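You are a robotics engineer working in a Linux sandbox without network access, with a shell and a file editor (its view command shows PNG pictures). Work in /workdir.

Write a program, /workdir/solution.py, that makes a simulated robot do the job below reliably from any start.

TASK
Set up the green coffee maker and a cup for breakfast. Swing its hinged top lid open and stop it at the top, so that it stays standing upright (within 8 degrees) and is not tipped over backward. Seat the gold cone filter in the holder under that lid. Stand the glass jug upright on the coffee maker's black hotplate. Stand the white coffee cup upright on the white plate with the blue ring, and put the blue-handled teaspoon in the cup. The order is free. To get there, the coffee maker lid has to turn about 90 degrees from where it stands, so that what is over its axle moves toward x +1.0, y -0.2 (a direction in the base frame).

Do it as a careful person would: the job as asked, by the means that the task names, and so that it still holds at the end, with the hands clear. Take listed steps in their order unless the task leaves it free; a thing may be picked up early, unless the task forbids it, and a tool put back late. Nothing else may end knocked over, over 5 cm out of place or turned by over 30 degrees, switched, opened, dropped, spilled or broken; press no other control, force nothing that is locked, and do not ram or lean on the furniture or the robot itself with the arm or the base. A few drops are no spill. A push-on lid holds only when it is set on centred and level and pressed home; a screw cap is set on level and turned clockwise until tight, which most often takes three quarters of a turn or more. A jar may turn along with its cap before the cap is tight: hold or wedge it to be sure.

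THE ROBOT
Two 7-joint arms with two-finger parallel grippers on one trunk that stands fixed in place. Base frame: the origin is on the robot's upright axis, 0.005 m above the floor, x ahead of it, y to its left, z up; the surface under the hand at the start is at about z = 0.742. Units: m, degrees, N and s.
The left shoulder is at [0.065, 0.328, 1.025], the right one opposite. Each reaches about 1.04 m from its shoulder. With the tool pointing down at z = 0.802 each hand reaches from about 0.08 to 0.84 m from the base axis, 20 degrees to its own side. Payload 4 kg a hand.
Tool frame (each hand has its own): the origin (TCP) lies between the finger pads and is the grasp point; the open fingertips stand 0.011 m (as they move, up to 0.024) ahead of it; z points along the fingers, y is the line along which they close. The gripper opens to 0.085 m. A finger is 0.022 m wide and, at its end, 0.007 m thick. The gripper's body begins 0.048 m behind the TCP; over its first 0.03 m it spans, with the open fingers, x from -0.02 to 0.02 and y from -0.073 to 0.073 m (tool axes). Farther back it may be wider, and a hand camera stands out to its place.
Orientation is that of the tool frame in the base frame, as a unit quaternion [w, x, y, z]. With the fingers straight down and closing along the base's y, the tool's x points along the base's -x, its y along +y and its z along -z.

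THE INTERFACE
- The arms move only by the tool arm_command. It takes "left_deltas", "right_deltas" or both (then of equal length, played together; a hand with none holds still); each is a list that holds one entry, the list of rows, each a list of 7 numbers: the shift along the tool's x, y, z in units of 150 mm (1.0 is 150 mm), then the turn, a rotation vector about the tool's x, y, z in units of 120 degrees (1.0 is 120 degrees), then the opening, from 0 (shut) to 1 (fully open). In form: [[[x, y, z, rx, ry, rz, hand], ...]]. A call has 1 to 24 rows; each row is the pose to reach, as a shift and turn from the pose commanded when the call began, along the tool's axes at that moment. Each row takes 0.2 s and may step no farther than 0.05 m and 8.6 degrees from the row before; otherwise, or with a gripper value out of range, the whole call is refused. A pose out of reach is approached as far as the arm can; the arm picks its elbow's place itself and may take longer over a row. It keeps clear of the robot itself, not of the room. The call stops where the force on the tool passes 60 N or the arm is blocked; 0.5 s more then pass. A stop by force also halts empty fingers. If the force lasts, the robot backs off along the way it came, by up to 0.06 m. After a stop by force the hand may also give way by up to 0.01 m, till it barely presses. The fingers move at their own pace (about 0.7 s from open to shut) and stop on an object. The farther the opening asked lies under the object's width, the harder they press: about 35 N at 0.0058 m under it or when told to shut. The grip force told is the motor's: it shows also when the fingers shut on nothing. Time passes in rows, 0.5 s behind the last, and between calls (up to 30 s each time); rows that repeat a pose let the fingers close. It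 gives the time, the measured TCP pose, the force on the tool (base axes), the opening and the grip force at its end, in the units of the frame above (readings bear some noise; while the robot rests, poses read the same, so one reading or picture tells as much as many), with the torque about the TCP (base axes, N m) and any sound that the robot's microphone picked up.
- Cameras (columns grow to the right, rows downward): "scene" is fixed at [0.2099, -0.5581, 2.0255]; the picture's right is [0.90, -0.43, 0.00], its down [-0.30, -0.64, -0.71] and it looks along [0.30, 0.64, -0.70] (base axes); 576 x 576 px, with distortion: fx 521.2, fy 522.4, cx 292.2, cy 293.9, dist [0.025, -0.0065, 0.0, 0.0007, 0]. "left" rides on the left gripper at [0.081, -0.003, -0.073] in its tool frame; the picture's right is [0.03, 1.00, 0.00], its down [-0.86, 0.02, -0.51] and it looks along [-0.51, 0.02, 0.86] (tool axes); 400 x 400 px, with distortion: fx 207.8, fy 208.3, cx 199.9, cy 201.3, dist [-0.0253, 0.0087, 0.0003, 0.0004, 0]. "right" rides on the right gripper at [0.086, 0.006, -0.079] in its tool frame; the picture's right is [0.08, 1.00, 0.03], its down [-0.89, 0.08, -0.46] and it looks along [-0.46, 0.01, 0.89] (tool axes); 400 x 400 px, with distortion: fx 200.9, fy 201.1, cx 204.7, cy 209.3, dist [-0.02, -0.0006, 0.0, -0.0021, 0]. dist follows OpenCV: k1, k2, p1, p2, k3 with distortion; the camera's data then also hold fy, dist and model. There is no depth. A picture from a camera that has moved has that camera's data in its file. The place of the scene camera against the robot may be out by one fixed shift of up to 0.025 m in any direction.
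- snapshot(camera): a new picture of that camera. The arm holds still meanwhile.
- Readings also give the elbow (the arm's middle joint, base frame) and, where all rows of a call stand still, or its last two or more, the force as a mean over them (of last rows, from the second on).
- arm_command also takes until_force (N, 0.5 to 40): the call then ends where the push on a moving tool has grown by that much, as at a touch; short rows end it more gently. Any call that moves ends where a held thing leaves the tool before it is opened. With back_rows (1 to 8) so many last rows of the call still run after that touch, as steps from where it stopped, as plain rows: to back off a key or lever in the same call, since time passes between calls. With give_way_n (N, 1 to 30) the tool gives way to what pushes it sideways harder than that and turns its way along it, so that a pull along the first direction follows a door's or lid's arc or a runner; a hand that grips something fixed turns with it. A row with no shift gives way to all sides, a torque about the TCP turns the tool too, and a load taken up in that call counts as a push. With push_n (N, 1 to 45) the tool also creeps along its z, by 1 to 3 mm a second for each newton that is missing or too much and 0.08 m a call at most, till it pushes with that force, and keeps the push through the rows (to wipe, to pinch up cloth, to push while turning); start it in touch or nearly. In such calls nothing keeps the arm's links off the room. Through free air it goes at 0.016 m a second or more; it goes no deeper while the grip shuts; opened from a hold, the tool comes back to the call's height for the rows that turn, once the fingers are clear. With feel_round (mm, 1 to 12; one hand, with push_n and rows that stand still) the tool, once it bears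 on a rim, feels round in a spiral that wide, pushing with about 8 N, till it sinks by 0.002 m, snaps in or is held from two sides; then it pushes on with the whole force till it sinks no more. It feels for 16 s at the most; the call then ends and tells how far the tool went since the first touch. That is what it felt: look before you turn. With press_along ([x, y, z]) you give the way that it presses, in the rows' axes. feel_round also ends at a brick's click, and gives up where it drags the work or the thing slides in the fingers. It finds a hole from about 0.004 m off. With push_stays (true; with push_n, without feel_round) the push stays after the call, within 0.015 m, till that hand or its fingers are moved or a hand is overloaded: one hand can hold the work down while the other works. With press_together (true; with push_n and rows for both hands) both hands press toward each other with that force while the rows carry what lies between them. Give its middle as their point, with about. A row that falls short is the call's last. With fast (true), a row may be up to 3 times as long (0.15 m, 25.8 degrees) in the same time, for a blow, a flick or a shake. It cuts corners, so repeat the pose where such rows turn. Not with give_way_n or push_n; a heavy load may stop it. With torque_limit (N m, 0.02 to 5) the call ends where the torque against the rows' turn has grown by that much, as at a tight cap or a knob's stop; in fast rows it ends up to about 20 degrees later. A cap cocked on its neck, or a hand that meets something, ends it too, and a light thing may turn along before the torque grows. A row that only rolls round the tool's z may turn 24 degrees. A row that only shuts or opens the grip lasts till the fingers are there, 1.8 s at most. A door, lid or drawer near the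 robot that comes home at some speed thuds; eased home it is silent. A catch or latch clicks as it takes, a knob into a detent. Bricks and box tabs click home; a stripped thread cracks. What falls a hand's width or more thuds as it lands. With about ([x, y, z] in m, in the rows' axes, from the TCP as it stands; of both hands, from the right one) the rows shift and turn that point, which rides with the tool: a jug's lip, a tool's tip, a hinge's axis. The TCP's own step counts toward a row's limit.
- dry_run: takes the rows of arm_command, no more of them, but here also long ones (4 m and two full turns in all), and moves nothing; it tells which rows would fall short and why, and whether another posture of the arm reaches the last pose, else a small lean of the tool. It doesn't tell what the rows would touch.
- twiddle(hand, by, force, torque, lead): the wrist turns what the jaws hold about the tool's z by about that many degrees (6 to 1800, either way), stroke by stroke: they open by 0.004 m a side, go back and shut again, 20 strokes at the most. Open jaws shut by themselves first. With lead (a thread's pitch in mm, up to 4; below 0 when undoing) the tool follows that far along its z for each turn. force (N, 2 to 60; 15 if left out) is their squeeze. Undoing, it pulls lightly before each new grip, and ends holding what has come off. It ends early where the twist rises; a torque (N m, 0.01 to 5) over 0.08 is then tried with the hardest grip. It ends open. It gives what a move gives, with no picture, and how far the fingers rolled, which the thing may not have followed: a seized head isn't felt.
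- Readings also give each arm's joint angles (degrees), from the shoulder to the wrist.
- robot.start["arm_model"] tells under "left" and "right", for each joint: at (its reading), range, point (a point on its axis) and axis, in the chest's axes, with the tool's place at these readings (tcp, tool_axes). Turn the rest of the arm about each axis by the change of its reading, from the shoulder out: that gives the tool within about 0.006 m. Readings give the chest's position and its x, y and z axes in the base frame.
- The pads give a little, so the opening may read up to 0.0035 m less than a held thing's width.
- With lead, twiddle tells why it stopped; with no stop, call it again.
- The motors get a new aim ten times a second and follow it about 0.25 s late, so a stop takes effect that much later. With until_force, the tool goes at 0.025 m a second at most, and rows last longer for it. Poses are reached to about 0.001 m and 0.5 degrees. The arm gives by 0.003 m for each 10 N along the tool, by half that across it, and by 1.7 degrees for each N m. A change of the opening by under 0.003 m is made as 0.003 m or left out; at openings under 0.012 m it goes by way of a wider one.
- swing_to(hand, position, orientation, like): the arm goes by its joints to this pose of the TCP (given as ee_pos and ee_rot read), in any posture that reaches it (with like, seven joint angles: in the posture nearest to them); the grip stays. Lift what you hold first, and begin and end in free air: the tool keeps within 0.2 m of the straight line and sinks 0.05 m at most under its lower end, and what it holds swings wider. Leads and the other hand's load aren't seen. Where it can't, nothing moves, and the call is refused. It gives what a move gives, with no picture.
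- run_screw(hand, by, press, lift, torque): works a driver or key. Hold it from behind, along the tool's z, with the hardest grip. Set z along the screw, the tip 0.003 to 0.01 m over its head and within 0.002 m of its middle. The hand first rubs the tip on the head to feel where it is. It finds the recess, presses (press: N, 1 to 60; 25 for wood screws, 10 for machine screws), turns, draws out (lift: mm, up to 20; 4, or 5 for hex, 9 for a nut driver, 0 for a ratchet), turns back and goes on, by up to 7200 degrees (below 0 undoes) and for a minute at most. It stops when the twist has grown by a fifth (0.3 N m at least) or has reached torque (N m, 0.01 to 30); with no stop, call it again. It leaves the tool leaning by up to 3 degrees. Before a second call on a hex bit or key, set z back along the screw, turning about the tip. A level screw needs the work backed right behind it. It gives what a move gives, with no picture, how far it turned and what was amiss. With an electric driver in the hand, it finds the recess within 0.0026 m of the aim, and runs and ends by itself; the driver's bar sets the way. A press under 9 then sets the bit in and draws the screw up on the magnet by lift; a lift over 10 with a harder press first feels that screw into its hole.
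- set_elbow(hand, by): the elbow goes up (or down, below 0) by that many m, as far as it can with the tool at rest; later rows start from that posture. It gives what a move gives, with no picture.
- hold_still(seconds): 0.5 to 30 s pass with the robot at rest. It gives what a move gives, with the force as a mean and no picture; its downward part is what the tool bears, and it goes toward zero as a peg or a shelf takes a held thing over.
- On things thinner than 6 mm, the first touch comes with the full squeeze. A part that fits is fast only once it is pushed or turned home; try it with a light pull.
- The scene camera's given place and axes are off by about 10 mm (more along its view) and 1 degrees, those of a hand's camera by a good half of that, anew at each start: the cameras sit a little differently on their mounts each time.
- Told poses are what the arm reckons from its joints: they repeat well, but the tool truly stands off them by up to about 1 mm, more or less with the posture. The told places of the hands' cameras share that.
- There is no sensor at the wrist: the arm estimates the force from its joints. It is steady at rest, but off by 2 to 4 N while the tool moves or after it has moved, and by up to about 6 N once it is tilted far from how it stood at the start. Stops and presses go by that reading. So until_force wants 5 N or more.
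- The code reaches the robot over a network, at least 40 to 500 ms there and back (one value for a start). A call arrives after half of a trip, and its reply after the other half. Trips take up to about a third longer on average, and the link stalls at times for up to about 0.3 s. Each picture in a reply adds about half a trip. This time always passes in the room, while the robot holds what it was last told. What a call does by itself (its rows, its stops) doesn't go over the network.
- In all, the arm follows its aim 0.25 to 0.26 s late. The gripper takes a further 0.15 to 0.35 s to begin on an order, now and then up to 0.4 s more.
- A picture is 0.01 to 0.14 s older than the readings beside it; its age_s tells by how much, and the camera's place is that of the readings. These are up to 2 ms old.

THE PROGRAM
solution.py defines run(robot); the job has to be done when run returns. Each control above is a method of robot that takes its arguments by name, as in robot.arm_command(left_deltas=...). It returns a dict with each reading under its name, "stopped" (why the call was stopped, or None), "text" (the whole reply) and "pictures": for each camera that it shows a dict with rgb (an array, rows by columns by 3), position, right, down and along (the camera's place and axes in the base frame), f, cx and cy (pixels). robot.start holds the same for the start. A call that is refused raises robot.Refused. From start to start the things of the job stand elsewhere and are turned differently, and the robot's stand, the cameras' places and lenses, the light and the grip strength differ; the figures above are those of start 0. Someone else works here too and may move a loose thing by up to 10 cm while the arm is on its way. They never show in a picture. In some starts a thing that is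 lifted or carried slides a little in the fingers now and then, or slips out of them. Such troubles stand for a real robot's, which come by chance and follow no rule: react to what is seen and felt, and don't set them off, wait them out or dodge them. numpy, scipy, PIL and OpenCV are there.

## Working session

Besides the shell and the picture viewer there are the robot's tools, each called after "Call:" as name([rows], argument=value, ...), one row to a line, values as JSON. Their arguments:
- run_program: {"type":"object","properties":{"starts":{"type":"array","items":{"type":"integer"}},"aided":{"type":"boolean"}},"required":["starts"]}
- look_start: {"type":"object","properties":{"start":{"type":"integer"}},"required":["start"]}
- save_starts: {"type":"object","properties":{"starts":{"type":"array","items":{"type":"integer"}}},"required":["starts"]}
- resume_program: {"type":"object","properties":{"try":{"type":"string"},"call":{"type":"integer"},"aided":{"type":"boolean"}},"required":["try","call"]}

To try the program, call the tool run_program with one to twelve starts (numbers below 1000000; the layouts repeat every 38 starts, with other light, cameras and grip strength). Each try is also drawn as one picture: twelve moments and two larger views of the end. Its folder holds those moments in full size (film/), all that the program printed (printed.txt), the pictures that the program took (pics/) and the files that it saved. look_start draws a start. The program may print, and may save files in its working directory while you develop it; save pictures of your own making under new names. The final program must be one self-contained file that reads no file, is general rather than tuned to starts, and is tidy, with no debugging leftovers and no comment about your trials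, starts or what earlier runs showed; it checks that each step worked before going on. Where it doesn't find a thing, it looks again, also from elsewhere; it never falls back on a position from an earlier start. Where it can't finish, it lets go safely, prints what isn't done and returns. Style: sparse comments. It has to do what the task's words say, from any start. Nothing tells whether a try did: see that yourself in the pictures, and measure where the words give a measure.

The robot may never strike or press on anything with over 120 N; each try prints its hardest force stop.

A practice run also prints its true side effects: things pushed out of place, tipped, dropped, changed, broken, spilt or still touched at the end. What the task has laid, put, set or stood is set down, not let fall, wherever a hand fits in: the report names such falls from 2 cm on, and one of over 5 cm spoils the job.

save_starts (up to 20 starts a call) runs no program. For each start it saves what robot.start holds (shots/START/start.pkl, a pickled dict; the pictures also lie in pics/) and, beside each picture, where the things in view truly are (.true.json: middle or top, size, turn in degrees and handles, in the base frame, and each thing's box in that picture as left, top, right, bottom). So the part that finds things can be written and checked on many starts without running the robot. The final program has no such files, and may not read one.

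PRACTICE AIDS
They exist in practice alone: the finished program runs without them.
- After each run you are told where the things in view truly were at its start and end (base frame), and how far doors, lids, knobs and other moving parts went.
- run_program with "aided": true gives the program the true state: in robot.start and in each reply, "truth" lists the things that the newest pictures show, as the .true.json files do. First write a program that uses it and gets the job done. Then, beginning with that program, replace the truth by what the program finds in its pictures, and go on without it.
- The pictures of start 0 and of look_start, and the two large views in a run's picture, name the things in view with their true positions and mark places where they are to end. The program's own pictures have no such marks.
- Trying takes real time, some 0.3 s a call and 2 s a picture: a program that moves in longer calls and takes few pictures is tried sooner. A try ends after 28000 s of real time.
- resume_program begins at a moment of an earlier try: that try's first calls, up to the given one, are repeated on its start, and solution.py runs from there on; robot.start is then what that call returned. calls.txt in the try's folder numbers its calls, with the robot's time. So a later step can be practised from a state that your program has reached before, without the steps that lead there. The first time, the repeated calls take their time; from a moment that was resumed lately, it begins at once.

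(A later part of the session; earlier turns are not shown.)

```bash
cd /workdir/dev && cat build.sh && ./build.sh final && wc /workdir/solution.py && ls src && wc -l src/*
```

```text
#!/bin/bash
cd /workdir/dev
if [ "$1" = final ]; then cat src/*.py | grep -v '# DEV' > ../solution.py; else cat src/*.py tail.py $1 > ../solution.py; fi
python -m py_compile ../solution.py && wc -l ../solution.py; rm -rf ../__pycache__
1700 ../solution.py
 1700  9858 83116 /workdir/solution.py
a_head.py
b_cam.py
c_kin.py
d_things.py
e1_looks.py
e2_find.py
f_body.py
g_plans.py
h_scene.py
i_job.py
   72 src/a_head.py
  167 src/b_cam.py
  165 src/c_kin.py
   84 src/d_things.py
   87 src/e1_looks.py
  233 src/e2_find.py
  300 src/f_body.py
  198 src/g_plans.py
  124 src/h_scene.py
  275 src/i_job.py
 1705 total
```

```bash
sed -n 1,500p /workdir/solution.py
```

```text
"""Sets up the coffee maker (lid, filter, jug) and a cup with a spoon on the plate."""
import collections
import contextlib
import functools
import itertools
from types import SimpleNamespace as Thing

import cv2
import numpy as np
from scipy.optimize import least_squares
from scipy.spatial import cKDTree
from scipy.spatial.transform import Rotation as Rot

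UP = np.array([0.0, 0.0, 1.0])
ORIGIN = (np.zeros(3), np.eye(3))
HANDS = ("left", "right")
CAMERAS = (*HANDS, "scene")
FULL_OPEN = 0.085
HOVER = 0.065


class Failed(Exception):
    """A step has gone wrong."""


class Stuck(Failed):
    """A step cannot be begun as things stand."""


def unit(v):
    return np.asarray(v, float) / np.linalg.norm(v)


def heading(deg):
    a = np.radians(deg)
    return np.stack([np.cos(a), np.sin(a), np.zeros_like(a)], -1)


def bearing(v):
    return float(np.degrees(np.arctan2(v[1], v[0])))


def wrap(deg, period=360.0):
    return (deg + period / 2) % period - period / 2


def at(xy, z):
    return np.array([xy[0], xy[1], z])


def apart(a, b):
    return float(np.hypot(a[0] - b[0], a[1] - b[1]))


def turn(axis, deg):
    return cv2.Rodrigues(unit(axis) * np.radians(deg))[0]


def rotvec(R):
    return Rot.from_matrix(R).as_rotvec()


def angle_between(a, b):
    return np.linalg.norm(rotvec(a.T @ b))


def tool_frame(azimuth, lean, roll=0.0):
    """Fingers lean from straight down toward the azimuth; without roll the camera is on top."""
    h = heading(azimuth)
    s, c = np.sin(np.radians(lean)), np.cos(np.radians(lean))
    z, x = h * s - UP * c, h * c + UP * s
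    return np.column_stack([x, np.cross(z, x), z]) @ turn(UP, roll)


# ---------------------------------------------------------------- cameras

class View:
    """A picture; all views of one camera share its mount correction (turn, shift) and its tint."""

    def __init__(self, picture, camera):
        self.camera, self.maps = camera, None
        self.rgb = np.asarray(picture["rgb"], np.float32)
        self.told_axes = np.array([picture[k] for k in ("right", "down", "along")], float)
        self.told_place = np.array(picture["position"], float)
        self.focal = np.array([picture["f"], picture.get("fy", picture["f"])])
        self.middle = np.array([picture["cx"], picture["cy"]])
        self.dist = np.array(picture.get("dist", np.zeros(5)), float)
        self.clear = np.ones(self.rgb.shape[:2], np.uint8)

    def hide_balls(self, balls):
        for pixel, depth, radius in zip(self.project(balls[:, :3]), self.depth(balls[:, :3]), balls[:, 3]):
            if depth > 0.08:
                cv2.circle(self.clear, pixel.astype(int).tolist(), int(radius * self.focal[0] / depth) + 2, 0, -1)

    def hide_fingers(self, tool, width):
        p, R = tool
        tip, gap = fingertip(width), width / 2
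        for side in (-1, 1):
            pad = itertools.product((-0.017, 0.017), (gap - 0.007, gap + 0.02), (tip + 0.004, tip - 0.045))
            link = itertools.product((-0.024, 0.024), (gap - 0.012, gap + 0.045), (tip - 0.036, -0.06))
            for corners in (pad, link):
                pixels = self.project(p + (np.array(list(corners)) * [1, side, 1]) @ R.T)
                cv2.fillConvexPoly(self.clear, cv2.convexHull(pixels.astype(np.int32)), 0)

    def frame(self):
        mount = self.camera.mount
        return cv2.Rodrigues(mount[:3])[0] @ self.told_axes, self.told_place + mount[3:] @ self.told_axes

    @property
    def place(self):
        return self.frame()[1]

    def depth(self, points):
        axes, place = self.frame()
        return (points - place) @ axes[2]

    def distort(self, x, y):
        k1, k2, p1, p2, k3 = self.dist
        r = np.minimum(x * x + y * y, 3.0)
        gain = 1 + r * (k1 + r * (k2 + r * k3))
        return np.stack([x * gain + 2 * p1 * x * y + p2 * (r + 2 * x * x),
                         y * gain + p1 * (r + 2 * y * y) + 2 * p2 * x * y], -1)

    def project(self, points):
        axes, place = self.frame()
        q = (points - place) @ axes.T
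        depth = np.maximum(q[..., 2], 1e-4)
        x, y = np.clip(q[..., 0] / depth, -9, 9), np.clip(q[..., 1] / depth, -9, 9)
        return self.distort(x, y) * self.focal + self.middle

    def rays(self, pixels):
        seen = (pixels - self.middle) / self.focal
        true = seen.copy()
        for _ in range(4):
            true += seen - self.distort(true[..., 0], true[..., 1])
        return np.concatenate([true, np.ones_like(true[..., :1])], -1) @ self.frame()[0]

    def on_level(self, pixels, z):
        rays, place = self.rays(pixels), self.place
        return place + rays * (z - place[2]) / rays[..., 2:]

    def sample(self, points, image=None):
        """Colours at a 2-D array of points, and whether each is in view."""
        pixels = self.project(points).astype(np.float32)
        image = self.rgb if image is None else image
        colours = cv2.remap(image, pixels, None, cv2.INTER_LINEAR, borderMode=cv2.BORDER_REPLICATE)
        return colours, cv2.remap(self.clear, pixels, None, cv2.INTER_NEAREST) > 0


def fingertip(width):
    """How far the fingertips stand ahead of the TCP."""
    return float(np.interp(width, [0, 0.02, 0.04, 0.06, 0.075, 0.085], [0.024, 0.0235, 0.0215, 0.018, 0.0143, 0.011]))


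def level_grid(z, step):
    """Points at one height over the area that the hands can work in."""
    x, y = np.meshgrid(np.arange(0.2, 0.95, step), np.arange(-0.42, 0.5, step))
    return np.stack([x, y, np.full_like(x, z)], -1)


def blur(image, sigma):
    return cv2.GaussianBlur(image, (0, 0), sigma)


def pick(image, pixels):
    x, y = np.round(pixels).astype(int).T
    return image[np.clip(y, 0, image.shape[0] - 1), np.clip(x, 0, image.shape[1] - 1)]


def texture_matches(views, z, reach):
    """Pairs of pixels that show the same bit of the speckled worktop."""
    step, half = 0.002, 12
    grid = level_grid(z, step)
    maps = []
    for view in views:
        rgb, clear = view.sample(grid)
        grey = np.log(rgb.mean(-1) + 10)
        band = blur(grey, 0.8) - blur(grey, 3.5)
        rough = blur(np.abs(band), 2.5)
        speckled = (clear & (rough > 0.02) & (rough < 0.2)).astype(np.float32)
        maps.append((band / (rough + 0.03) * clear, cv2.blur(speckled, (2 * half, 2 * half)) > 0.9))
    edge = half + reach
    spots = list(itertools.product(range(edge, grid.shape[0] - edge, 14), range(edge, grid.shape[1] - edge, 14)))
    matches = []
    for i, j in itertools.combinations(range(len(views)), 2):
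        if np.linalg.norm(views[i].told_place - views[j].told_place) < 0.005:
            continue
        (a, good_a), (b, good_b) = maps[i], maps[j]
        here, shifts = [], []
        for r, c in spots:
            if not (good_a[r, c] and good_b[r, c]):
                continue
            alike = cv2.matchTemplate(b[r - edge:r + edge + 1, c - edge:c + edge + 1],
                                      a[r - half:r + half + 1, c - half:c + half + 1], cv2.TM_CCOEFF_NORMED)
            _, best, _, (x, y) = cv2.minMaxLoc(alike)
            if best < 0.6 or min(x, y) == 0 or max(x, y) == 2 * reach:
                continue
            shift = [x - reach + peak_offset(*alike[y, x - 1:x + 2]), y - reach + peak_offset(*alike[y - 1:y + 2, x]), 0]
            alike[max(y - 3, 0):y + 4, max(x - 3, 0):x + 4] = 0
            if alike.max() < best - 0.25:
                here.append(grid[r, c])
                shifts.append(shift)
        if len(here) >= 4:
            here = np.array(here)
            matches.append((views[i], views[j], views[i].project(here), views[j].project(here + np.array(shifts) * step)))
    return matches


def peak_offset(before, peak, after):
    return 0.5 * (after - before) / np.maximum(2 * peak - before - after, 1e-9)


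def calibrate(views, z):
    """Corrects the cameras' mounts so that all views agree on the worktop; returns its height."""
    cameras = list({view.camera.name: view.camera for view in views}.values())
    mounts = [camera.mount for camera in cameras]
    spread = np.tile([0.012] * 3 + [0.006] * 3, len(mounts))
    for reach in (60, 6):
        matches = texture_matches(views, z, reach)
        if sum(len(m[2]) for m in matches) < 60:
            raise Failed("the worktop is not made out")

        def misfit(x):
            for k, mount in enumerate(mounts):
                mount[:] = x[6 * k:6 * k + 6]
            gaps = [(a.on_level(pa, x[-1]) - b.on_level(pb, x[-1]))[:, :2].ravel() for a, b, pa, pb in matches]
            gaps = np.concatenate(gaps) / 0.0007
            return np.concatenate([np.sign(gaps) * np.sqrt(np.log1p(gaps ** 2)), x[:-1] / spread])

        x = least_squares(misfit, np.append(np.concatenate(mounts), z), x_scale=0.01, max_nfev=40).x
        misfit(x)
        z = x[-1]
    for camera in cameras:
        colours = [pick(blur(view.rgb, 2), pixels)
                   for a, b, pa, pb in matches for view, pixels in ((a, pa), (b, pb)) if view.camera is camera]
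        camera.tint = np.median(np.log(np.vstack(colours) + 8), 0) if colours else None
    for view in views:
        view.maps = None
    return z


# ---------------------------------------------------------------- arm and room models

def between(start, poses, step, degrees):
    """Poses in small steps from start through all the given ones."""
    path = []
    for (p0, R0), (p1, R1) in zip([start] + poses, poses):
        swing = rotvec(R0.T @ R1)
        count = int(max(np.linalg.norm(p1 - p0) / step, np.degrees(np.linalg.norm(swing)) / degrees)) + 1
        path += [(p0 + (p1 - p0) * t, R0 @ cv2.Rodrigues(swing * t)[0]) for t in np.arange(1, count + 1) / count]
    return path


def compose(a, b):
    return a[0] + a[1] @ b[0], a[1] @ b[1]


def inverse(a):
    return -a[1].T @ a[0], a[1].T


def differs(a, b, distance, degrees):
    return np.linalg.norm(a[0] - b[0]) > distance or np.degrees(angle_between(a[1], b[1])) > degrees


def shifted(pose, shift):
    return pose[0] + shift, pose[1]


def backed(pose, distance):
    return shifted(pose, -distance * pose[1][:, 2])


class Arm:
    SEEDS = np.radians([[0, -10, 0, 100, 0, 60, 0], [45, -30, 35, 105, 0, 55, 10], [100, -45, 75, 95, 10, 70, 50],
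                        [-40, 35, -60, 80, 10, 60, 40], [-30, 20, 0, 70, 0, 50, 0], [-45, -25, -40, 105, 0, 55, -30],
                        [0, 5, 0, 90, 120, -70, -90], [0, 5, 0, 90, -120, -70, 90]])

    def __init__(self, model, chest, chest_axes):
        to_base = np.array(chest_axes, float).T
        self.home = np.radians(model["at"])
        self.limits = np.radians(model["range"])
        self.points = chest + np.array(model["point"]) @ to_base.T
        self.axes = np.array([unit(to_base @ a) for a in model["axis"]])
        self.links = np.diff(np.vstack([self.points, chest + to_base @ model["tcp"]]), axis=0)
        self.tool_axes = Rot.from_matrix(to_base @ np.array(model["tool_axes"]).T).as_matrix()

    def forward(self, q):
        """Tool pose, joint places and joint axes."""
        R, p = np.eye(3), self.points[0]
        joints, axes = np.empty((7, 3)), np.empty((7, 3))
        for i, change in enumerate(self.axes * (q - self.home)[:, None]):
            joints[i], axes[i] = p, R @ self.axes[i]
            R = R @ cv2.Rodrigues(change)[0]
            p = p + R @ self.links[i]
        return (p, R @ self.tool_axes), joints, axes

    def settle(self, q, pose, rounds):
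        """Least joint motion from q to the pose, as the arm's own controller goes."""
        for _ in range(rounds):
            (p, R), joints, axes = self.forward(q)
            error = np.concatenate([pose[0] - p, cv2.Rodrigues(pose[1] @ R.T)[0].ravel()])
            if np.abs(error).max() < 3e-4:
                return q
            J = np.hstack([np.cross(axes, p - joints), axes]).T
            change = J.T @ np.linalg.solve(J @ J.T + 1e-5 * np.eye(6), error)
            q = q + change / max(1.0, np.abs(change).max() / 0.5)
        return None

    def slack(self, q):
        """Degrees left to the nearest joint limit, counting a nearly straight elbow as one."""
        return np.degrees(min((q - self.limits[:, 0]).min(), (self.limits[:, 1] - q).min(), q[3] - 0.3))

    def has_elbow_up(self, q):
        (tip, _), joints, _ = self.forward(q)
        return joints[3][2] > tip[2] + 0.02

    def may_reach(self, pose):
        return 0.26 < np.linalg.norm(backed(pose, 0.31)[0] - self.points[1]) < 0.725

    def postures(self, pose, near):
        found = []
        for seed in [near, *self.SEEDS]:
            q = self.settle(seed, pose, 25)
            if q is not None:
                q = wrap(q, 2 * np.pi)
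                if self.slack(q) > 6 and all(np.abs(q - other).max() > 0.25 for other in found):
                    found.append(q)
        return sorted(found, key=lambda q: np.linalg.norm(q - near) - 0.04 * min(self.slack(q), 30) - self.has_elbow_up(q))

    def follow(self, q, poses, spare):
        """The postures on a straight way through the poses, or None if it leaves less than the spare degrees."""
        track = [q]
        for pose in between(self.forward(q)[0], poses, 0.02, 5):
            q = self.settle(q, pose, 6)
            if q is None or self.slack(q) < spare or np.abs(q - track[-1]).max() > 0.3:
                return None
            track.append(q)
        return track


def hand_balls(width):
    """Balls (x, y, z, radius) that cover the hand in the tool frame; the pads come first."""
    tip, gap = fingertip(width), width / 2
    balls = [(x, side * (gap + 0.004), tip - back, 0.004)
             for side in (-1, 1) for x in (-0.007, 0.007) for back in (0.004, 0.017, 0.03)]
    for side in (-1, 1):
        balls += [(0, side * (gap + 0.012), tip - 0.047, 0.017), (0, side * (0.035 + 0.6 * gap), -0.042, 0.016),
                  (0, side * (0.053 + 0.2 * gap), -0.066, 0.015), (0, side * (0.04 + 0.45 * gap), -0.088, 0.016),
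                  (0, side * 0.018, -0.068, 0.022), (0.064, side * 0.03, -0.161, 0.021)]
    balls += [(0, 0, -0.1, 0.033), (0, 0, -0.13, 0.042), (0, 0, -0.17, 0.042), (0, 0, -0.21, 0.044),
              (0, 0, -0.26, 0.055), (0, 0, -0.31, 0.07), (0.085, 0, -0.102, 0.026), (0.055, 0, -0.118, 0.013),
              (-0.043, 0, -0.099, 0.02), (-0.043, 0, -0.115, 0.02)]
    return np.array(balls)


PADS = 12


def placed(balls, pose):
    return np.column_stack([pose[0] + balls[:, :3] @ pose[1].T, balls[:, 3]])


def link_balls(joints):
    t = np.linspace(0.2, 1, 6)[:, None]
    centres = np.vstack([joints[1] + (joints[3] - joints[1]) * t, joints[3] + (joints[5] - joints[3]) * t])
    return np.column_stack([centres, np.full(len(centres), 0.068)])


def box(pose, low, high):
    middle, half = (np.array(high) + low) / 2, (np.array(high) - low) / 2

    def distance(points):
        out = np.abs((points - pose[0]) @ pose[1] - middle) - half
        return np.linalg.norm(np.maximum(out, 0), axis=1) + np.minimum(out.max(1), 0)
    return distance


def cone(pose, low, high, low_radius, high_radius):
    def distance(points):
        x, y, z = ((points - pose[0]) @ pose[1]).T
        side = np.hypot(x, y) - np.interp(z, [low, high], [low_radius, high_radius])
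        end = np.maximum(low - z, z - high)
        return np.hypot(np.maximum(side, 0), np.maximum(end, 0)) + np.minimum(np.maximum(side, end), 0)
    return distance


def ring(pose, z, radius, thickness):
    def distance(points):
        local = (points - pose[0]) @ pose[1]
        return np.hypot(np.hypot(local[:, 0], local[:, 1]) - radius, local[:, 2] - z) - thickness
    return distance


def joined(a, b):
    return lambda points: np.minimum(a(points), b(points))


def cloud(balls):
    return lambda points: (np.linalg.norm(points[:, None] - balls[:, :3], axis=2) - balls[:, 3]).min(1)


def clearance(balls, solids):
    return min((solid(balls[:, :3]) - balls[:, 3]).min() for solid in solids)


# ---------------------------------------------------------------- shapes of the things
# Each thing's frame has its origin under its middle (the maker's: under the hotplate) and z up.
# x points to the maker's back, to a handle, along the filter's bar, or to the spoon's bowl.
# Cup, plate and spoon are a set: their measures are multiplied by its size.

HOTPLATE_HEIGHT, HOLDER_SEAT, HOLDER_TOP = 0.03, 0.192, 0.305
HINGE = np.array([0.181, 0.0, 0.312])
JUG_GRIP = np.array([0.079, 0.0, 0.127])
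FILTER_BAR = 0.104
CUP_RADIUS, CUP_HEIGHT = 0.0335, 0.057
PLATE_FLOOR, PLATE_HEIGHT = 0.0095, 0.0215
SPOON_LENGTH = 0.138
RIMS = {"jug": (0.048, 0.134, 0), "filter": (0.057, 0.086, 12), "cup": (0.031, CUP_HEIGHT, 3)}  # radius, height, flare


def yaw_of(pose):
    return bearing(pose[1][:, 0])


def tilt_of(pose):
    return float(np.degrees(np.arccos(np.clip(pose[1][2, 2], -1, 1))))


def in_maker(maker, u, v, z):
    return maker.pose[0] + maker.pose[1] @ [u, v, z]


def lid_pose(maker, angle):
    return compose(maker.pose, (HINGE, turn([0, 1, 0], angle)))


def spoon_pose(cup, ahead, height, azimuth, slope):
    """The spoon sloping down toward the azimuth, its tip so far ahead of and above the cup's foot."""
    axes = turn(UP, azimuth) @ turn([0, 1, 0], slope)
    return cup.pose[0] + cup.size * (heading(azimuth) * ahead + UP * height - axes @ [SPOON_LENGTH / 2, 0, 0.004]), axes


def solids_of(name, thing):
    pose, size = thing.pose, thing.size
    if name == "maker":
        return {"base": box(pose, (-0.09, -0.08, 0), (0.185, 0.08, HOTPLATE_HEIGHT)),
                "column": box(pose, (0.066, -0.078, 0), (0.185, 0.078, HOLDER_TOP)),
                "holder": cone(pose, 0.189, 0.265, 0.061, 0.074),
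                "rim": ring(pose, 0.294, 0.071, 0.012),
                "wall": box(pose, (0.27, -2, -1), (1, 2, 2)),
                "hood": box(pose, (-0.24, 0.23, 0.68), (1, 1, 2)),
                "shelf": box(pose, (0.02, -2, 0.57), (1, -0.4, 2)),
                "tap": box(pose, (0.05, -0.85, 0), (1, -0.52, 0.17))}
    if name == "lid":
        return {"back": box(pose, (-0.2, -0.083, -0.007), (0.005, 0.083, 0.011)),
                "front": cone(compose(pose, (HINGE * [-1, 0, 0], np.eye(3))), -0.007, 0.011, 0.088, 0.088),
                "tab": box(pose, (-0.279, -0.027, -0.005), (-0.25, 0.027, 0.005))}
    if name == "jug":
        return {"wall": cone(pose, 0, 0.137, 0.066, 0.051), "handle": box(pose, (0.05, -0.011, 0.04), (0.112, 0.011, 0.14))}
    if name == "filter":
        return {"wall": joined(cone(pose, 0, 0.065, 0.028, 0.054), ring(pose, 0.079, 0.054, 0.01)),
                "handle": box(pose, (-0.06, -0.004, 0.08), (0.06, 0.004, 0.108))}
    if name == "cup":
        r = CUP_RADIUS * size
        return {"wall": cone(pose, 0, CUP_HEIGHT * size, r, r),
                "handle": box(pose, (r, -0.004, 0.3 * r), (1.95 * r, 0.004, 1.6 * r))}
    if name == "plate":
        return {"floor": cone(pose, 0, PLATE_FLOOR * size, 0.08 * size, 0.08 * size),
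                "slope": ring(pose, 0.008 * size, 0.072 * size, 0.008),
                "rim": ring(pose, 0.014 * size, 0.085 * size, 0.0075)}
    if name == "spoon":
        half = SPOON_LENGTH * size / 2
        return {"handle": box(pose, (-half, -0.014, 0), (half, 0.014, 0.009))}
    return {"body": cone(pose, 0, 0.215, 0.052, 0.052) if name == "roll" else cone(pose, 0, 0.192, 0.037, 0.037)}


def balls_of(name, thing):
    """Balls that cover a carried thing, in its frame."""
    rings, extra = {
        "jug": ([(0.05, 0.012, 0.012), (0.042, 0.045, 0.02), (0.036, 0.085, 0.02), (0.04, 0.125, 0.012)],
                [(0.099, 0, 0.05, 0.013), (0.095, 0, 0.11, 0.015)]),
        "filter": ([(0.02, 0.008, 0.008), (0.028, 0.042, 0.016), (0.054, 0.082, 0.009)], []),
        "cup": ([(0.013, 0.01, 0.01), (0.023, 0.03, 0.012), (0.023, 0.047, 0.012)], [(0.05, 0, 0.033, 0.016)]),
        "spoon": ([], [(x, 0, 0.004, 0.01) for x in np.linspace(-0.062, 0.058, 7)]),
    }[name]
    around = [(*(heading(a)[:2] * r), z, ball) for r, z, ball in rings for a in range(0, 360, 30)]
    return thing.size * np.array(around + extra)


# ---------------------------------------------------------------- looks of the things
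# A look is a list of convex pieces: (corners, paint, paint from behind, layer). Pieces of layer 0
# hide what is behind them; those of other layers lie flat and are painted first, in their order.

AIR, GREEN, GOLD, WHITE, BLUE, DARK, SHADE, WELL, STEEL, PINK, HOLE = range(11)
BALL = np.array([unit(v) for v in itertools.product((-1, -0.4, 0.4, 1), repeat=3) if max(map(abs, v)) == 1])


def circle(radius, z, count=32):
    return heading(np.arange(count) * 360 / count) * radius + UP * z
```

```bash
sed -n 500,1000p /workdir/solution.py
```

```text
    return heading(np.arange(count) * 360 / count) * radius + UP * z


def piece(corners, paint, layer=0):
    return np.vstack(corners), paint, paint, layer


def lathe(profile, outside, inside):
    rings = [circle(r, z, 24) for r, z in profile]
    return [(np.array([low[k - 1], low[k], high[k], high[k - 1]]), outside, inside, 0)
            for low, high in zip(rings, rings[1:]) for k in range(24)]


def tube(points, radius, paint):
    return [piece([a + BALL * radius, b + BALL * radius], paint) for a, b in zip(points, points[1:])]


def block(low, high, rounding):
    spans = [np.linspace(a + rounding, b - rounding, int((b - a) / 0.04) + 2) for a, b in zip(low, high)]
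    corners = itertools.product(*[(span[0], span[-1]) for span in spans])
    return [list(itertools.product(*spans))] + [corner + BALL * rounding for corner in corners]


def side_view(points):
    return np.insert(np.array(points, float), 1, 0, axis=1)


def look(*pieces):
    corners, outside, inside, layers = zip(*pieces)
    counts = [len(c) for c in corners]
    return Thing(corners=np.vstack(corners), ends=np.cumsum(counts), owner=np.repeat(np.arange(len(pieces)), counts),
                 middles=np.array([c.mean(0) for c in corners]), outside=outside, inside=inside, layers=np.array(layers))


JUG_HANDLE = side_view([(0.061, 0.125), (0.075, 0.129), (0.089, 0.123), (0.097, 0.106),
                        (0.098, 0.085), (0.097, 0.065), (0.097, 0.046)])
CUP_HANDLE = side_view([(0.037, 0.046), (0.044, 0.047), (0.051, 0.046), (0.058, 0.036), (0.053, 0.022), (0.033, 0.017)])
FILTER_HANDLE = side_view([(-0.057, 0.09), (-0.043, 0.098), (-0.03, 0.1055), (-0.018, 0.1055),
                           (0.018, 0.1055), (0.03, 0.1055), (0.043, 0.098), (0.057, 0.09)])
LOOKS = {
    "maker": look(piece(block((-0.076, -0.08, 0.002), (0.18, 0.08, 0.029), 0.011), GREEN, 1),
                  piece([circle(0.055, 0.032)], DARK, 2),
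                  piece(block((0.07, -0.075, 0.02), (0.162, 0.075, HOLDER_TOP), 0.008), GREEN),
                  *lathe([(0.062, 0.19), (0.073, 0.253), (0.082, HOLDER_TOP)], GREEN, GREEN)),
    "lid": look(piece([circle(0.083, z) - HINGE - [0.003, 0, 0] for z in (0.307, 0.318)]
                      + block((-0.18, -0.079, -0.004), (-0.004, 0.079, 0.009), 0.006), GREEN),
                piece(block((-0.28, -0.025, -0.004), (-0.26, 0.025, 0.004), 0.002), GREEN)),
    "jug": look(*lathe([(0.05, 0.11), (0.052, 0.1365), (0.049, 0.1365)], GREEN, GREEN), *tube(JUG_HANDLE, 0.012, GREEN)),
    "filter": look(*lathe([(0, 0), (0.025, 0), (0.05, 0.07), (0.057, 0.091)], GOLD, GOLD),
                   *lathe([(0.062, 0.086), (0.0625, 0.0895), (0.057, 0.091)], DARK, DARK),
                   *tube(FILTER_HANDLE, 0.0037, DARK)),
    "cup": look(*lathe([(0, 0.005), (0.0156, 0.005)], WHITE, WELL), *lathe([(0.0156, 0.005), (0.018, 0)], WHITE, SHADE),
                *lathe([(0.018, 0), (0.0275, 0.016), (0.031, 0.03), (0.035, 0.056), (0.0305, 0.057)], WHITE, SHADE),
                *tube(CUP_HANDLE, 0.0042, WHITE)),
    "plate": look(piece([circle(0.092, 0.0205), circle(0.092, 0.0185), circle(0.05, 0)], WHITE, 1),
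                  piece([circle(0.086, 0.019)], BLUE, 2), piece([circle(0.0795, 0.0178)], WHITE, 3)),
    "spoon": look(piece(block((-0.069, -0.0065, 0.0005), (-0.001, 0.0065, 0.006), 0.002), BLUE),
                  piece(block((0, -0.0033, 0.002), (0.028, 0.0033, 0.005), 0.001), STEEL),
                  piece([circle(1, 0.008) * [0.0215, 0.0147, 1] + [0.047, 0, 0], circle(0.007, 0) + [0.048, 0, 0]], STEEL)),
    "roll": look(piece([circle(0.052, 0), circle(0.052, 0.215)], WHITE)),
    "bottle": look(piece([circle(0.033, 0), circle(0.033, 0.11), circle(0.01, 0.192)], BLUE)),
}


def sketch(view, name, thing, origin, zoom, shape):
    """The number (from 1) of the piece seen at each pixel, and the pieces' paints and distances."""
    model, (p, R) = LOOKS[name], thing.pose
    pixels = (view.project(p + thing.size * model.corners @ R.T) - origin) * zoom
    distances = view.depth(p + thing.size * model.middles @ R.T)
    outlines = np.split(np.round(pixels * 8).astype(np.int32), model.ends[:-1])
    numbers, paints = np.zeros(shape, np.uint8), np.zeros(len(outlines) + 1, np.uint8)
    for k in np.lexsort((-distances, model.layers, model.layers == 0)):
        if distances[k] > 0.03:
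            cv2.fillConvexPoly(numbers, cv2.convexHull(outlines[k]), int(k + 1), shift=3)
            paints[k + 1] = model.outside[k] if cv2.contourArea(outlines[k][:4], True) < 0 else model.inside[k]
    return numbers, paints, np.append(9.0, np.where(model.layers, 9.0, distances))


# ---------------------------------------------------------------- finding the things
# Each freedom of a fit is a column of likely shifts, turns and growth in the thing's frame.

SPREADS = np.diag([0.004] * 3 + [0.08] * 3 + [0.02])
LEVEL, SIZED, FREE, HINGED = (SPREADS[:, k] for k in ([0, 1, 5], [0, 1, 6], range(6), [4]))


def sliding(grip):
    """The freedoms of a thing between the fingers: it slides along the pads and swivels about their middle."""
    p, R = grip
    shifts, turns = [[*axis, 0, 0, 0, 0] for axis in R.T], [[*np.cross(p, axis), *axis, 0] for axis in R.T]
    return np.transpose(shifts + turns) * [0.0012, 0.0003, 0.0012, 0.017, 0.03, 0.017]


def ramp(x, low, high):
    return np.clip((x - low) / (high - low), 0, 1)


def paint_maps(view):
    """For each paint, how much of each pixel it covers; the map of AIR holds the shading."""
    if view.maps is None:
        r, g, b = cv2.split((np.log(blur(view.rgb, 0.7) + 8) - view.camera.tint).astype(np.float32))
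        light, warm, lime = (r + g + b) / 3, r - b, g - (r + b) / 2

        def cover(colour, least):
            amount = np.maximum(colour, 0) * np.exp(light)
            return amount / np.maximum(cv2.dilate(amount, np.ones((5, 5))), least * np.exp(light))

        green = ramp(lime - 0.22 * warm, 0.02, 0.07) * ramp(warm, 0.95, 0.7)
        gold = ramp(warm, 0.3, 0.7) * ramp(lime, 0.03, 0.1) * (1 - green)
        pale = ramp(warm, 0.02, 0.13) * ramp(warm, 0.8, 0.55) * (1 - green)
        view.maps = {AIR: 2 * light + 3 * lime, SHADE: -light, WELL: -3 * light,
                     GREEN: cover(green * (lime - 0.15 * warm), 0.1), GOLD: cover(gold * (warm - 0.2), 0.6),
                     WHITE: pale * ramp(light, 0, 0.8), STEEL: pale * ramp(light, -0.4, 0.2),
                     DARK: pale * ramp(light, 0.3, -0.2), HOLE: ramp(warm, 0.1, 0.3) * ramp(light, 0.4, -0.1) * (1 - green),
                     BLUE: ramp(warm, -0.05, -0.3), PINK: ramp(lime, -0.1, -0.25) * ramp(warm, 0.1, 0.3)}
    return view.maps


def backdrop(view, things):
    """Paint and distance of the known things at each pixel."""
    painted, distance = np.zeros_like(view.clear), np.full(view.clear.shape, 9.0, np.float32)
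    for name, thing in things.items():
        numbers, paints, distances = sketch(view, name, thing, 0, 1, painted.shape)
        nearer = (numbers > 0) & (distances[numbers] <= distance)
        painted[nearer], distance[nearer] = paints[numbers[nearer]], distances[numbers[nearer]]
    return Thing(view=view, painted=painted, distance=cv2.erode(distance * view.clear, np.ones((5, 5)), borderValue=0))


def outline(ground, name, thing):
    """Visible edge points of a thing: pixels, outward normals, depths and the paints on both sides."""
    view, model = ground.view, LOOKS[name]
    corners = thing.pose[0] + thing.size * model.corners @ thing.pose[1].T
    pixels, last = view.project(corners), np.array(view.clear.shape[::-1]) - 1
    low, high = np.clip(pixels.min(0), 0, last) - 4, np.clip(pixels.max(0), 0, last) + 4
    zoom = float(np.clip(300 / (high - low).max(), 1.5, 5))
    numbers, paints, _ = sketch(view, name, thing, low, zoom, ((high - low) * zoom).astype(int)[::-1])
    spots, tangents = [np.zeros((0, 2), int)], [np.zeros((0, 2))]
    for paint in set(paints) - {AIR}:
        for line in cv2.findContours((paints[numbers] == paint).astype(np.uint8), cv2.RETR_LIST, cv2.CHAIN_APPROX_NONE)[0]:
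            if len(line) > 8 * zoom:
                spots.append(line[::int(2.5 * zoom), 0])
                tangents.append((np.roll(line, -5, 0) - np.roll(line, 5, 0))[::int(2.5 * zoom), 0])
    spots, normals = np.vstack(spots), np.vstack(tangents)[:, ::-1] * [-1, 1]
    normals /= np.linalg.norm(normals, axis=1, keepdims=True) + 1e-9
    own = pick(numbers, spots)
    inner, outer = paints[own], paints[pick(numbers, spots + 2.5 * normals)]
    spots = spots / zoom + low
    nearest = cKDTree(np.column_stack([pixels, 1e4 * model.owner])).query(np.column_stack([spots, 1e4 * (own - 1.0)]))[1]
    depths = view.depth(corners)[nearest]
    keep = (outer < inner) & (depths > 0.04) & (pick(ground.distance, spots) > depths)
    outer = np.where(outer == AIR, pick(ground.painted, spots + 2 * normals), outer)
    keep &= (inner != WHITE) | (outer != WHITE)
    return [part[keep] for part in (spots, normals, depths, inner, outer)]


def edge_matches(ground, name, thing, reach):
    """Rows of: how far off the picture's edge lies, how distinct it is, and how each freedom moves the outline."""
    view, (p, R) = ground.view, thing.pose
    spots, normals, depths, inner, outer = outline(ground, name, thing)
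    if len(spots) < 6:
        return np.zeros((0, 9))
    play = 0.8 + 0.001 * view.focal[0] / np.median(depths)
    steps = np.arange(-int(2 * reach * play) - 8, int(2 * reach * play) + 9) / 2
    lines = (spots[:, None] + normals[:, None] * steps[:, None]).astype(np.float32)
    drops = np.zeros((len(spots), len(steps) - 4))
    for paint, image in paint_maps(view).items():
        profile = cv2.remap(image, lines, None, cv2.INTER_LINEAR, borderMode=cv2.BORDER_REPLICATE)
        drop = profile[:, :-4] - profile[:, 4:]
        if paint == AIR:
            drops += np.tanh(np.abs(drop)) * 0.7 * (inner == outer)[:, None]
        else:
            drops += drop * (1.0 * (inner == paint) - (outer == paint))[:, None]
    drops = drops[:, 6:-6] - np.clip(np.minimum(drops[:, :-12], drops[:, 12:]), 0, None)
    rows, steps = np.arange(len(spots)), steps[8:-8]
    crests = drops[:, 1:-1] * (drops[:, 1:-1] >= np.maximum(drops[:, :-2], drops[:, 2:]))
    best = (crests / (1 + (steps[1:-1] / (reach * play)) ** 2)).argmax(1) + 1
    offsets = steps[best] + np.clip(peak_offset(*(drops[rows, best + k] for k in (-1, 0, 1))), -1, 1) / 2
    arms = view.place + view.rays(spots) * depths[:, None] - p
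    motions = [*R.T, *(np.cross(axis, arms) for axis in R.T), arms]
    unmoved = view.project(p + arms)
    slopes = [((view.project(p + arms + 1e-4 * motion) - unmoved) * normals).sum(1) / 1e-4 for motion in motions]
    return np.column_stack([offsets / play, ramp(crests[rows, best - 1], 0.08, 0.3), np.transpose(slopes) / play])


def fit(name, thing, grounds, freedoms, reaches=(4, 3, 2)):
    """The thing moved onto the pictures' edges; its support is the share of its outline that they bear out."""
    thing, gone = Thing(pose=thing.pose, size=thing.size), np.zeros(freedoms.shape[1])
    for reach in (*reaches, 2):
        rows = np.vstack([edge_matches(ground, name, thing, reach) for ground in grounds])
        offsets, distinct, slopes, step = rows[:, 0], rows[:, 1], rows[:, 2:] @ freedoms, 0 * gone
        for scale in (reach, reach / 2, reach / 3, reach / 4):
            weighted = slopes.T * distinct / (1 + ((offsets - slopes @ step) / scale) ** 2)
            step = np.linalg.solve(weighted @ slopes + np.eye(len(step)), weighted @ offsets - gone)
        gone, change = gone + step, freedoms @ step
        thing.pose = compose(thing.pose, (change[:3], cv2.Rodrigues(change[3:6])[0]))
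        thing.size *= 1 + change[6]
    thing.support = (distinct * ramp(np.abs(offsets - slopes @ step), 1.2, 0.6)).sum() / (len(rows) + 10)
    return thing


def marks(points, paint, weight):
    return [(np.array(point, float), paint, weight / len(points)) for point in points]


# Points of each thing with the paint that they show (or, weighted below zero, do not show).
MARKS = {
    "maker": marks([(u, v, z) for u, z in ((-0.065, 0.02), (0.17, 0.02), (0.17, 0.3)) for v in (-0.07, 0.07)], GREEN, 0.4)
    + marks([*circle(0.068, 0.03, 8), *circle(0.055, 0.195, 8), *circle(0.074, 0.3, 8)], GREEN, 0.6)
    + marks(circle(0.047, 0.03, 8), GREEN, -0.4),
    "plate": marks([*circle(0.07, 0.018, 16), *circle(0.04, 0.01, 6)], WHITE, 1)
    + marks(circle(0.105, 0.02, 16), WHITE, -0.7),
    "jug": marks([*circle(0.05, 0.116, 16), *circle(0.05, 0.13, 16)], GREEN, 1)
    + marks(circle(0.025, 0.123, 6), GREEN, -0.3),
    "filter": marks([*circle(0.045, 0.075, 12), *circle(0.02, 0.008, 6)], GOLD, 1),
    "cup": marks([*circle(0.028, 0.052, 10), *circle(0.02, 0.015, 6)], STEEL, 0.5)
    + marks(circle(0.031, 0.054, 10), WHITE, 0.5)
    + marks([*circle(0.046, 0.05, 12), *circle(0.04, 0.005, 12)], STEEL, -0.6),
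    "spoon": marks(side_view([(x, 0.005) for x in np.linspace(-0.063, -0.005, 8)]), BLUE, 0.75)
    + marks(side_view([(0.038, 0.005), (0.048, 0.005), (0.058, 0.005)]), STEEL, 0.25)
    + marks([(x, y, 0.005) for x in (-0.055, -0.035, -0.015) for y in (-0.016, 0.016)], BLUE, -0.6),
    "roll": marks(circle(0.037, 0.215, 10), WHITE, 0.3) + marks(circle(0.008, 0.215, 4), HOLE, 0.4)
    + marks([*circle(0.046, 0.006, 12), *circle(0.046, 0.06, 6)], STEEL, 0.6) + marks(circle(0.064, 0, 12), STEEL, -0.5),
    "bottle": marks([(0, 0, 0.185)], PINK, 1),
}
# Of round things: points on what sticks out, the paint that tells it, and the corners (radius, height) they rest on.
ROUND = {
    "jug": (JUG_HANDLE[1:], GREEN, 1, [(0.052, 0), (0.062, 0.03), (0.05, 0.136)]),
    "filter": (FILTER_HANDLE[1:-1], GOLD, -1, [(0.026, 0), (0.061, 0.088), (0.02, 0.108)]),
    "cup": (CUP_HANDLE[1:-1], WHITE, 1, [(0.019, 0), (0.0315, 0.028), (0.034, 0.057)]),
}
STEP = 0.005


def covered(ground, paint):
    """Where a known thing shows this paint or one like it."""
    alike = (WHITE, SHADE, STEEL) if paint in (WHITE, STEEL) else paint
    return cv2.dilate(np.isin(ground.painted, alike).astype(np.float32), np.ones((3, 3)))


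def likely_places(name, size, grounds, grid, allowed, stances):
    """The best-scoring place for each stance (height, axes), best first."""
    weights = []
    for ground in grounds:
        hidden = cv2.dilate((ground.painted != AIR).astype(np.float32), np.ones((3, 3)))
        weights.append({paint: 1 - hidden * np.maximum(covered(ground, paint), 1 - paint_maps(ground.view)[paint])
                        for paint in {mark[1] for mark in MARKS[name]}})

    @functools.cache
    def evidence(paint, storey):
        total = np.zeros((*grid.shape[:2], 2))
        for ground, weight in zip(grounds, weights):
            image = np.dstack([paint_maps(ground.view)[paint] * weight[paint], weight[paint]]).astype(np.float32)
            seen, clear = ground.view.sample(grid + UP * storey * STEP, image)
            total += seen * clear[..., None]
        return np.pad(total[..., 0] / (total[..., 1] + 0.5), 60)

    found = []
    for height, R in stances:
        score = np.zeros(grid.shape[:2])
        for point, paint, weight in MARKS[name]:
            column, row, storey = np.round((size * R @ point + UP * height) / STEP).astype(int) + [60, 60, 0]
            score += weight * evidence(paint, storey)[row:row + grid.shape[0], column:column + grid.shape[1]]
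        _, best, _, (column, row) = cv2.minMaxLoc(score * allowed)
        found.append(Thing(pose=(grid[row, column] + UP * height, R), size=size, score=best))
    return sorted(found, key=lambda thing: -thing.score)


def spun(name, thing, grounds):
    """A round thing turned about its axis to where the pictures show its handle."""
    points, paint, sign, _ = ROUND[name]
    turns = np.array([thing.pose[1] @ turn(UP, angle) for angle in range(0, 360, 2)])
    places = thing.pose[0] + thing.size * np.einsum("aij,kj->aki", turns, points)
    ridge, side = np.zeros(len(turns)), 7 if name == "filter" else 9
    for ground in grounds:
        view = ground.view
        seen = view.sample(places, ground.distance)[0] > view.depth(places)
        seen &= view.sample(places, covered(ground, paint))[0] == 0
        shown = sign * view.sample(places, paint_maps(view)[paint])[0]
        beside = np.maximum(np.roll(shown, side, 0), np.roll(shown, -side, 0))
        ridge += ((np.maximum(shown - beside, 0) + 0.3 * (shown - shown.mean(0))) * seen).sum(1)
    return Thing(pose=(thing.pose[0], turns[ridge.argmax()]), size=thing.size)


def stances_of(name, size, tilts):
    if name in ("maker", "spoon"):
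        return [(0.0, turn(UP, yaw)) for yaw in (range(-40, 41, 4) if name == "maker" else range(0, 360, 6))]
    stances = [(0.0, np.eye(3))]
    for tilt in tilts:
        height = size * max(r * np.sin(np.radians(tilt)) - z * np.cos(np.radians(tilt)) for r, z in ROUND[name][3])
        stances += [(height, turn(UP, azimuth) @ turn([0, 1, 0], tilt)) for azimuth in range(0, 360, 15)]
    return stances


def search(name, size, grounds, grid, allowed, tilts):
    """Fits at the likeliest places, standing upright or tipped by one of the tilts."""
    candidates = []
    for place in likely_places(name, size, grounds, grid, allowed, stances_of(name, size, tilts)):
        if len(candidates) < 5 and all(differs(place.pose, other.pose, 0.02, 25) for other in candidates):
            candidates.append(place)
    if name in ("roll", "bottle"):
        return [Thing(**vars(candidates[0]), support=candidates[0].score)]
    found = []
    for place in candidates:
        if place.score > 0.7 * candidates[0].score or not found:
            freedoms = SIZED if name == "plate" else FREE if tilts else LEVEL
            thing = fit(name, spun(name, place, grounds) if name in ROUND else place, grounds, freedoms, (6, 4, 3))
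            found.append(fit(name, spun(name, thing, grounds), grounds, freedoms) if name in ROUND else thing)
            found[-1].score = place.score
    return found


# ---------------------------------------------------------------- moving the robot

class Body:
    def __init__(self, robot):
        self.robot, self.reading = robot, robot.start
        chest = np.array(robot.start["chest position"])
        self.arms = {h: Arm(robot.start["arm_model"][h], chest, robot.start["chest axes"]) for h in HANDS}
        self.opening = {h: self.width(h) for h in HANDS}
        self.cameras = {name: Thing(name=name, mount=np.zeros(6), tint=None) for name in CAMERAS}

    def pose(self, hand):
        w, x, y, z = self.reading[hand + "_ee_rot"]
        return np.array(self.reading[hand + "_ee_pos"], float), Rot.from_quat([x, y, z, w]).as_matrix()

    def joints(self, hand):
        return np.radians(self.reading[hand + "_joint angles"])

    def width(self, hand):
        return float(self.reading[hand + "_grip_width"])

    def balls(self, hand, q=None):
        pose, joints, _ = self.arms[hand].forward(self.joints(hand) if q is None else q)
        return np.vstack([placed(hand_balls(self.width(hand)), pose), link_balls(joints)])

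    def view(self, camera, reply=None):
        view = View((reply or self.robot.snapshot(camera=camera))["pictures"][camera], self.cameras[camera])
        for hand in HANDS:
            if hand == camera:
                view.hide_fingers(self.pose(hand), self.width(hand))
            else:
                view.hide_balls(self.balls(hand))
        return view

    def send(self, hand, steps, **guard):
        opening = float(np.clip(self.opening[hand] / FULL_OPEN, 0, 1))
        rows = [[*map(float, step), opening] for step in steps]
        self.reading = self.robot.arm_command(**{hand + "_deltas": [rows]}, **guard)
        return self.reading["stopped"]

    def move(self, hand, poses, step=0.03, degrees=7, **guard):
        """Straight through the poses; returns why it stopped short, or None."""
        path = between(self.pose(hand), poses, step, degrees)
        for first in range(0, len(path), 24):
            p0, R0 = self.pose(hand)
            if first and np.linalg.norm(p0 - path[first - 1][0]) > 0.012:
                return "fell short"
            steps = [[*(R0.T @ (p - p0) / 0.15), *(np.degrees(rotvec(R0.T @ R)) / 120)] for p, R in path[first:first + 24]]
            stopped = self.send(hand, steps, **guard)
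            if stopped:
                return stopped
        return "fell short" if np.linalg.norm(self.pose(hand)[0] - path[-1][0]) > 0.012 else None

    def grip(self, hand, opening):
        self.opening[hand] = opening
        self.send(hand, np.zeros((4, 6)))
        return self.width(hand)

    def swing(self, hand, goal):
        """By the joints to a posture, in pieces short enough to keep to the checked way."""
        start = self.joints(hand)
        count = int(np.abs(goal - start).max() / 0.9) + 1
        for k in range(count):
            postures = [start + (goal - start) * (k + t) / count for t in (0.25, 0.5, 0.75, 1)]
            stopped = self.swing_piece(hand, postures)
            if stopped or (k < count - 1 and np.abs(self.joints(hand) - postures[-1]).max() > 0.7):
                return False
        return True

    def swing_piece(self, hand, postures):
        """swing_to keeps to a posture only if its elbow is over the tool, so others are reached by rows."""
        poses = [self.arms[hand].forward(q)[0] for q in postures]
        if self.arms[hand].has_elbow_up(postures[-1]):
            x, y, z, w = Rot.from_matrix(poses[-1][1]).as_quat().tolist()
            with contextlib.suppress(self.robot.Refused):
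                self.reading = self.robot.swing_to(hand=hand, position=poses[-1][0].tolist(), orientation=[w, x, y, z],
                                                   like=np.degrees(postures[-1]).tolist())
                return self.reading["stopped"]
        return self.move(hand, poses, 0.04, 8)


class Planner:
    """Checks ways against the arm's limits and everything known to be in the room."""

    def __init__(self, body, scene):
        self.body, self.scene, self.things = body, scene, scene.things
        self.random, self.attempts = np.random.default_rng(0), collections.Counter()

    def whim(self, name):
        """A cost that leads to other plans once the same step has been attempted repeatedly."""
        return self.random.uniform(0, max(self.attempts[name] - 2, 0) * 1.5)

    def solids(self, hand, skip=()):
        other = HANDS[hand == "left"]
        found = [cloud(self.body.balls(other)[PADS:] + [0, 0, 0, 0.03]),
                 box(ORIGIN, (-0.1, -0.06, 0), (0.03, 0.06, 2)), box(ORIGIN, (-0.15, -0.13, 1.43), (0.11, 0.13, 2))]
        for name, thing in self.things.items():
            if name not in skip:
                found += [solid for part, solid in solids_of(name, thing).items() if (name, part) not in skip]
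        return found

    def hand_room(self, hand, poses, width, solids):
        balls = np.array([placed(hand_balls(width), pose) for pose in poses])
        trunk = cone((self.body.arms[hand].points[1], np.eye(3)), -0.3, 0.07, 0.085, 0.085)
        above = balls[..., 2] - balls[..., 3] - self.scene.level
        return -1 if above.min() < -0.002 else min(above[:, PADS:].min(), clearance(balls.reshape(-1, 4), solids + [trunk]))

    def passes(self, hand, q, poses, solids, margin):
        """Whether the arm can go straight through the poses; plans are made with a margin of 1."""
        arm = self.body.arms[hand]
        postures = arm.follow(q, poses, 1 + 8 * margin)
        if postures is None:
            return False
        balls = np.vstack([link_balls(arm.forward(q)[1]) for q in postures[::-2]])
        return min(clearance(balls, solids), (balls[:, 2] - balls[:, 3]).min() - self.scene.level) > 0.012 * margin - 0.004

    def entry(self, hand, poses, solids):
        """A posture at the first pose from which the arm can follow the others."""
        for q in self.body.arms[hand].postures(poses[0], self.body.joints(hand)):
            if self.passes(hand, q, poses[1:], solids, 1):
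                return q
        return None

    def swing_room(self, hand, a, b, solids):
        """Least room on a swing, where less is asked for close to its ends."""
        arm, width = self.body.arms[hand], self.body.width(hand)
        count = int(np.abs(b - a).max() / 0.05) + 2
        states = [arm.forward(a + (b - a) * t) for t in np.linspace(0, 1, count)]
        tips = np.array([state[0][0] for state in states])
        wanted = np.minimum(0.02, 0.2 * np.minimum(*(np.linalg.norm(tips - tips[k], axis=1) for k in (0, -1))))
        balls = np.array([np.vstack([placed(hand_balls(width), pose), link_balls(joints)]) for pose, joints, _ in states])
        balls[..., 3] += wanted[:, None]
        balls = balls.reshape(-1, 4)
        own = self.hand_room(hand, [state[0] for state in states], width, [])
        return min(own, clearance(balls, solids), (balls[:, 2] - balls[:, 3]).min() - self.scene.level)

    def way(self, hand, goal):
        """Postures to swing through to the goal, found by growing random paths from both ends."""
        arm, start, solids = self.body.arms[hand], self.body.joints(hand), self.solids(hand)
        least = min(0.0, *(self.swing_room(hand, q, q, solids) - 0.001 for q in (start, goal)))

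        def is_free(a, b):
            return self.swing_room(hand, a, b, solids) >= (least if any(q is start or q is goal for q in (a, b)) else 0)

        def shortened(path):
            k = next((k for k in range(len(path) - 1, 1, -1) if is_free(path[0], path[k])), 1)
            return [path[k], *shortened(path[k:])] if len(path) > 1 else []

        if is_free(start, goal):
            return [goal]
        paths, others = [[start]], [[goal]]
        for spread in np.linspace(0.15, 0.6, 1500):
            paths, others = others, paths
            path = paths[self.random.integers(len(paths))]
            q = path[-1] + (others[0][0] - path[-1]) * self.random.uniform(0, 0.6) + self.random.normal(0, spread, 7)
            is_good = arm.slack(q) > 5 and arm.has_elbow_up(q) and self.swing_room(hand, q, q, solids) > 0.025
            if is_good and is_free(path[-1], q):
                paths.append([*path, q])
                other = min(others, key=lambda other: np.linalg.norm(other[-1] - q))
                if is_free(q, other[-1]):
                    return shortened([*path, q, *other[::-1]][::1 if path[0] is start else -1])
        raise Failed(f"no free way for the {hand} arm")

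    def travel(self, hand, goal):
        for _ in range(3):
            if np.abs(self.body.joints(hand) - goal).max() < 0.02:
                return
            if all(self.body.swing(hand, q) for q in self.way(hand, goal)):
                return
        raise Failed(f"the {hand} arm does not get through")

    def go(self, hand, pose):
        """Takes the hand to the pose if there is room for it; tells whether there was."""
        solids = self.solids(hand)
        if self.hand_room(hand, [pose], self.body.width(hand), solids) < 0.012:
            return False
        q = self.entry(hand, [pose], solids)
        if q is not None:
            self.travel(hand, q)
        return q is not None

    def load_passes(self, hand, name, route, margin):
        """Whether the carried thing keeps off everything but what it starts from and lands on."""
        start, load = self.things[name].pose, balls_of(name, self.things[name])
        for poses, skip in (([start, *route.way, route.landing[0]], [name]), (route.landing, [name, *route.onto])):
            balls = np.vstack([placed(load, pose) for pose in between(poses[0], poses[1:], 0.02, 12)])
            for solid in self.solids(hand, skip):
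                if clearance(balls, [solid]) < min(0, clearance(placed(load, start), [solid]) - 0.006) + 0.004 * margin:
                    return False
        return True

    def takes(self, name, grips):
```

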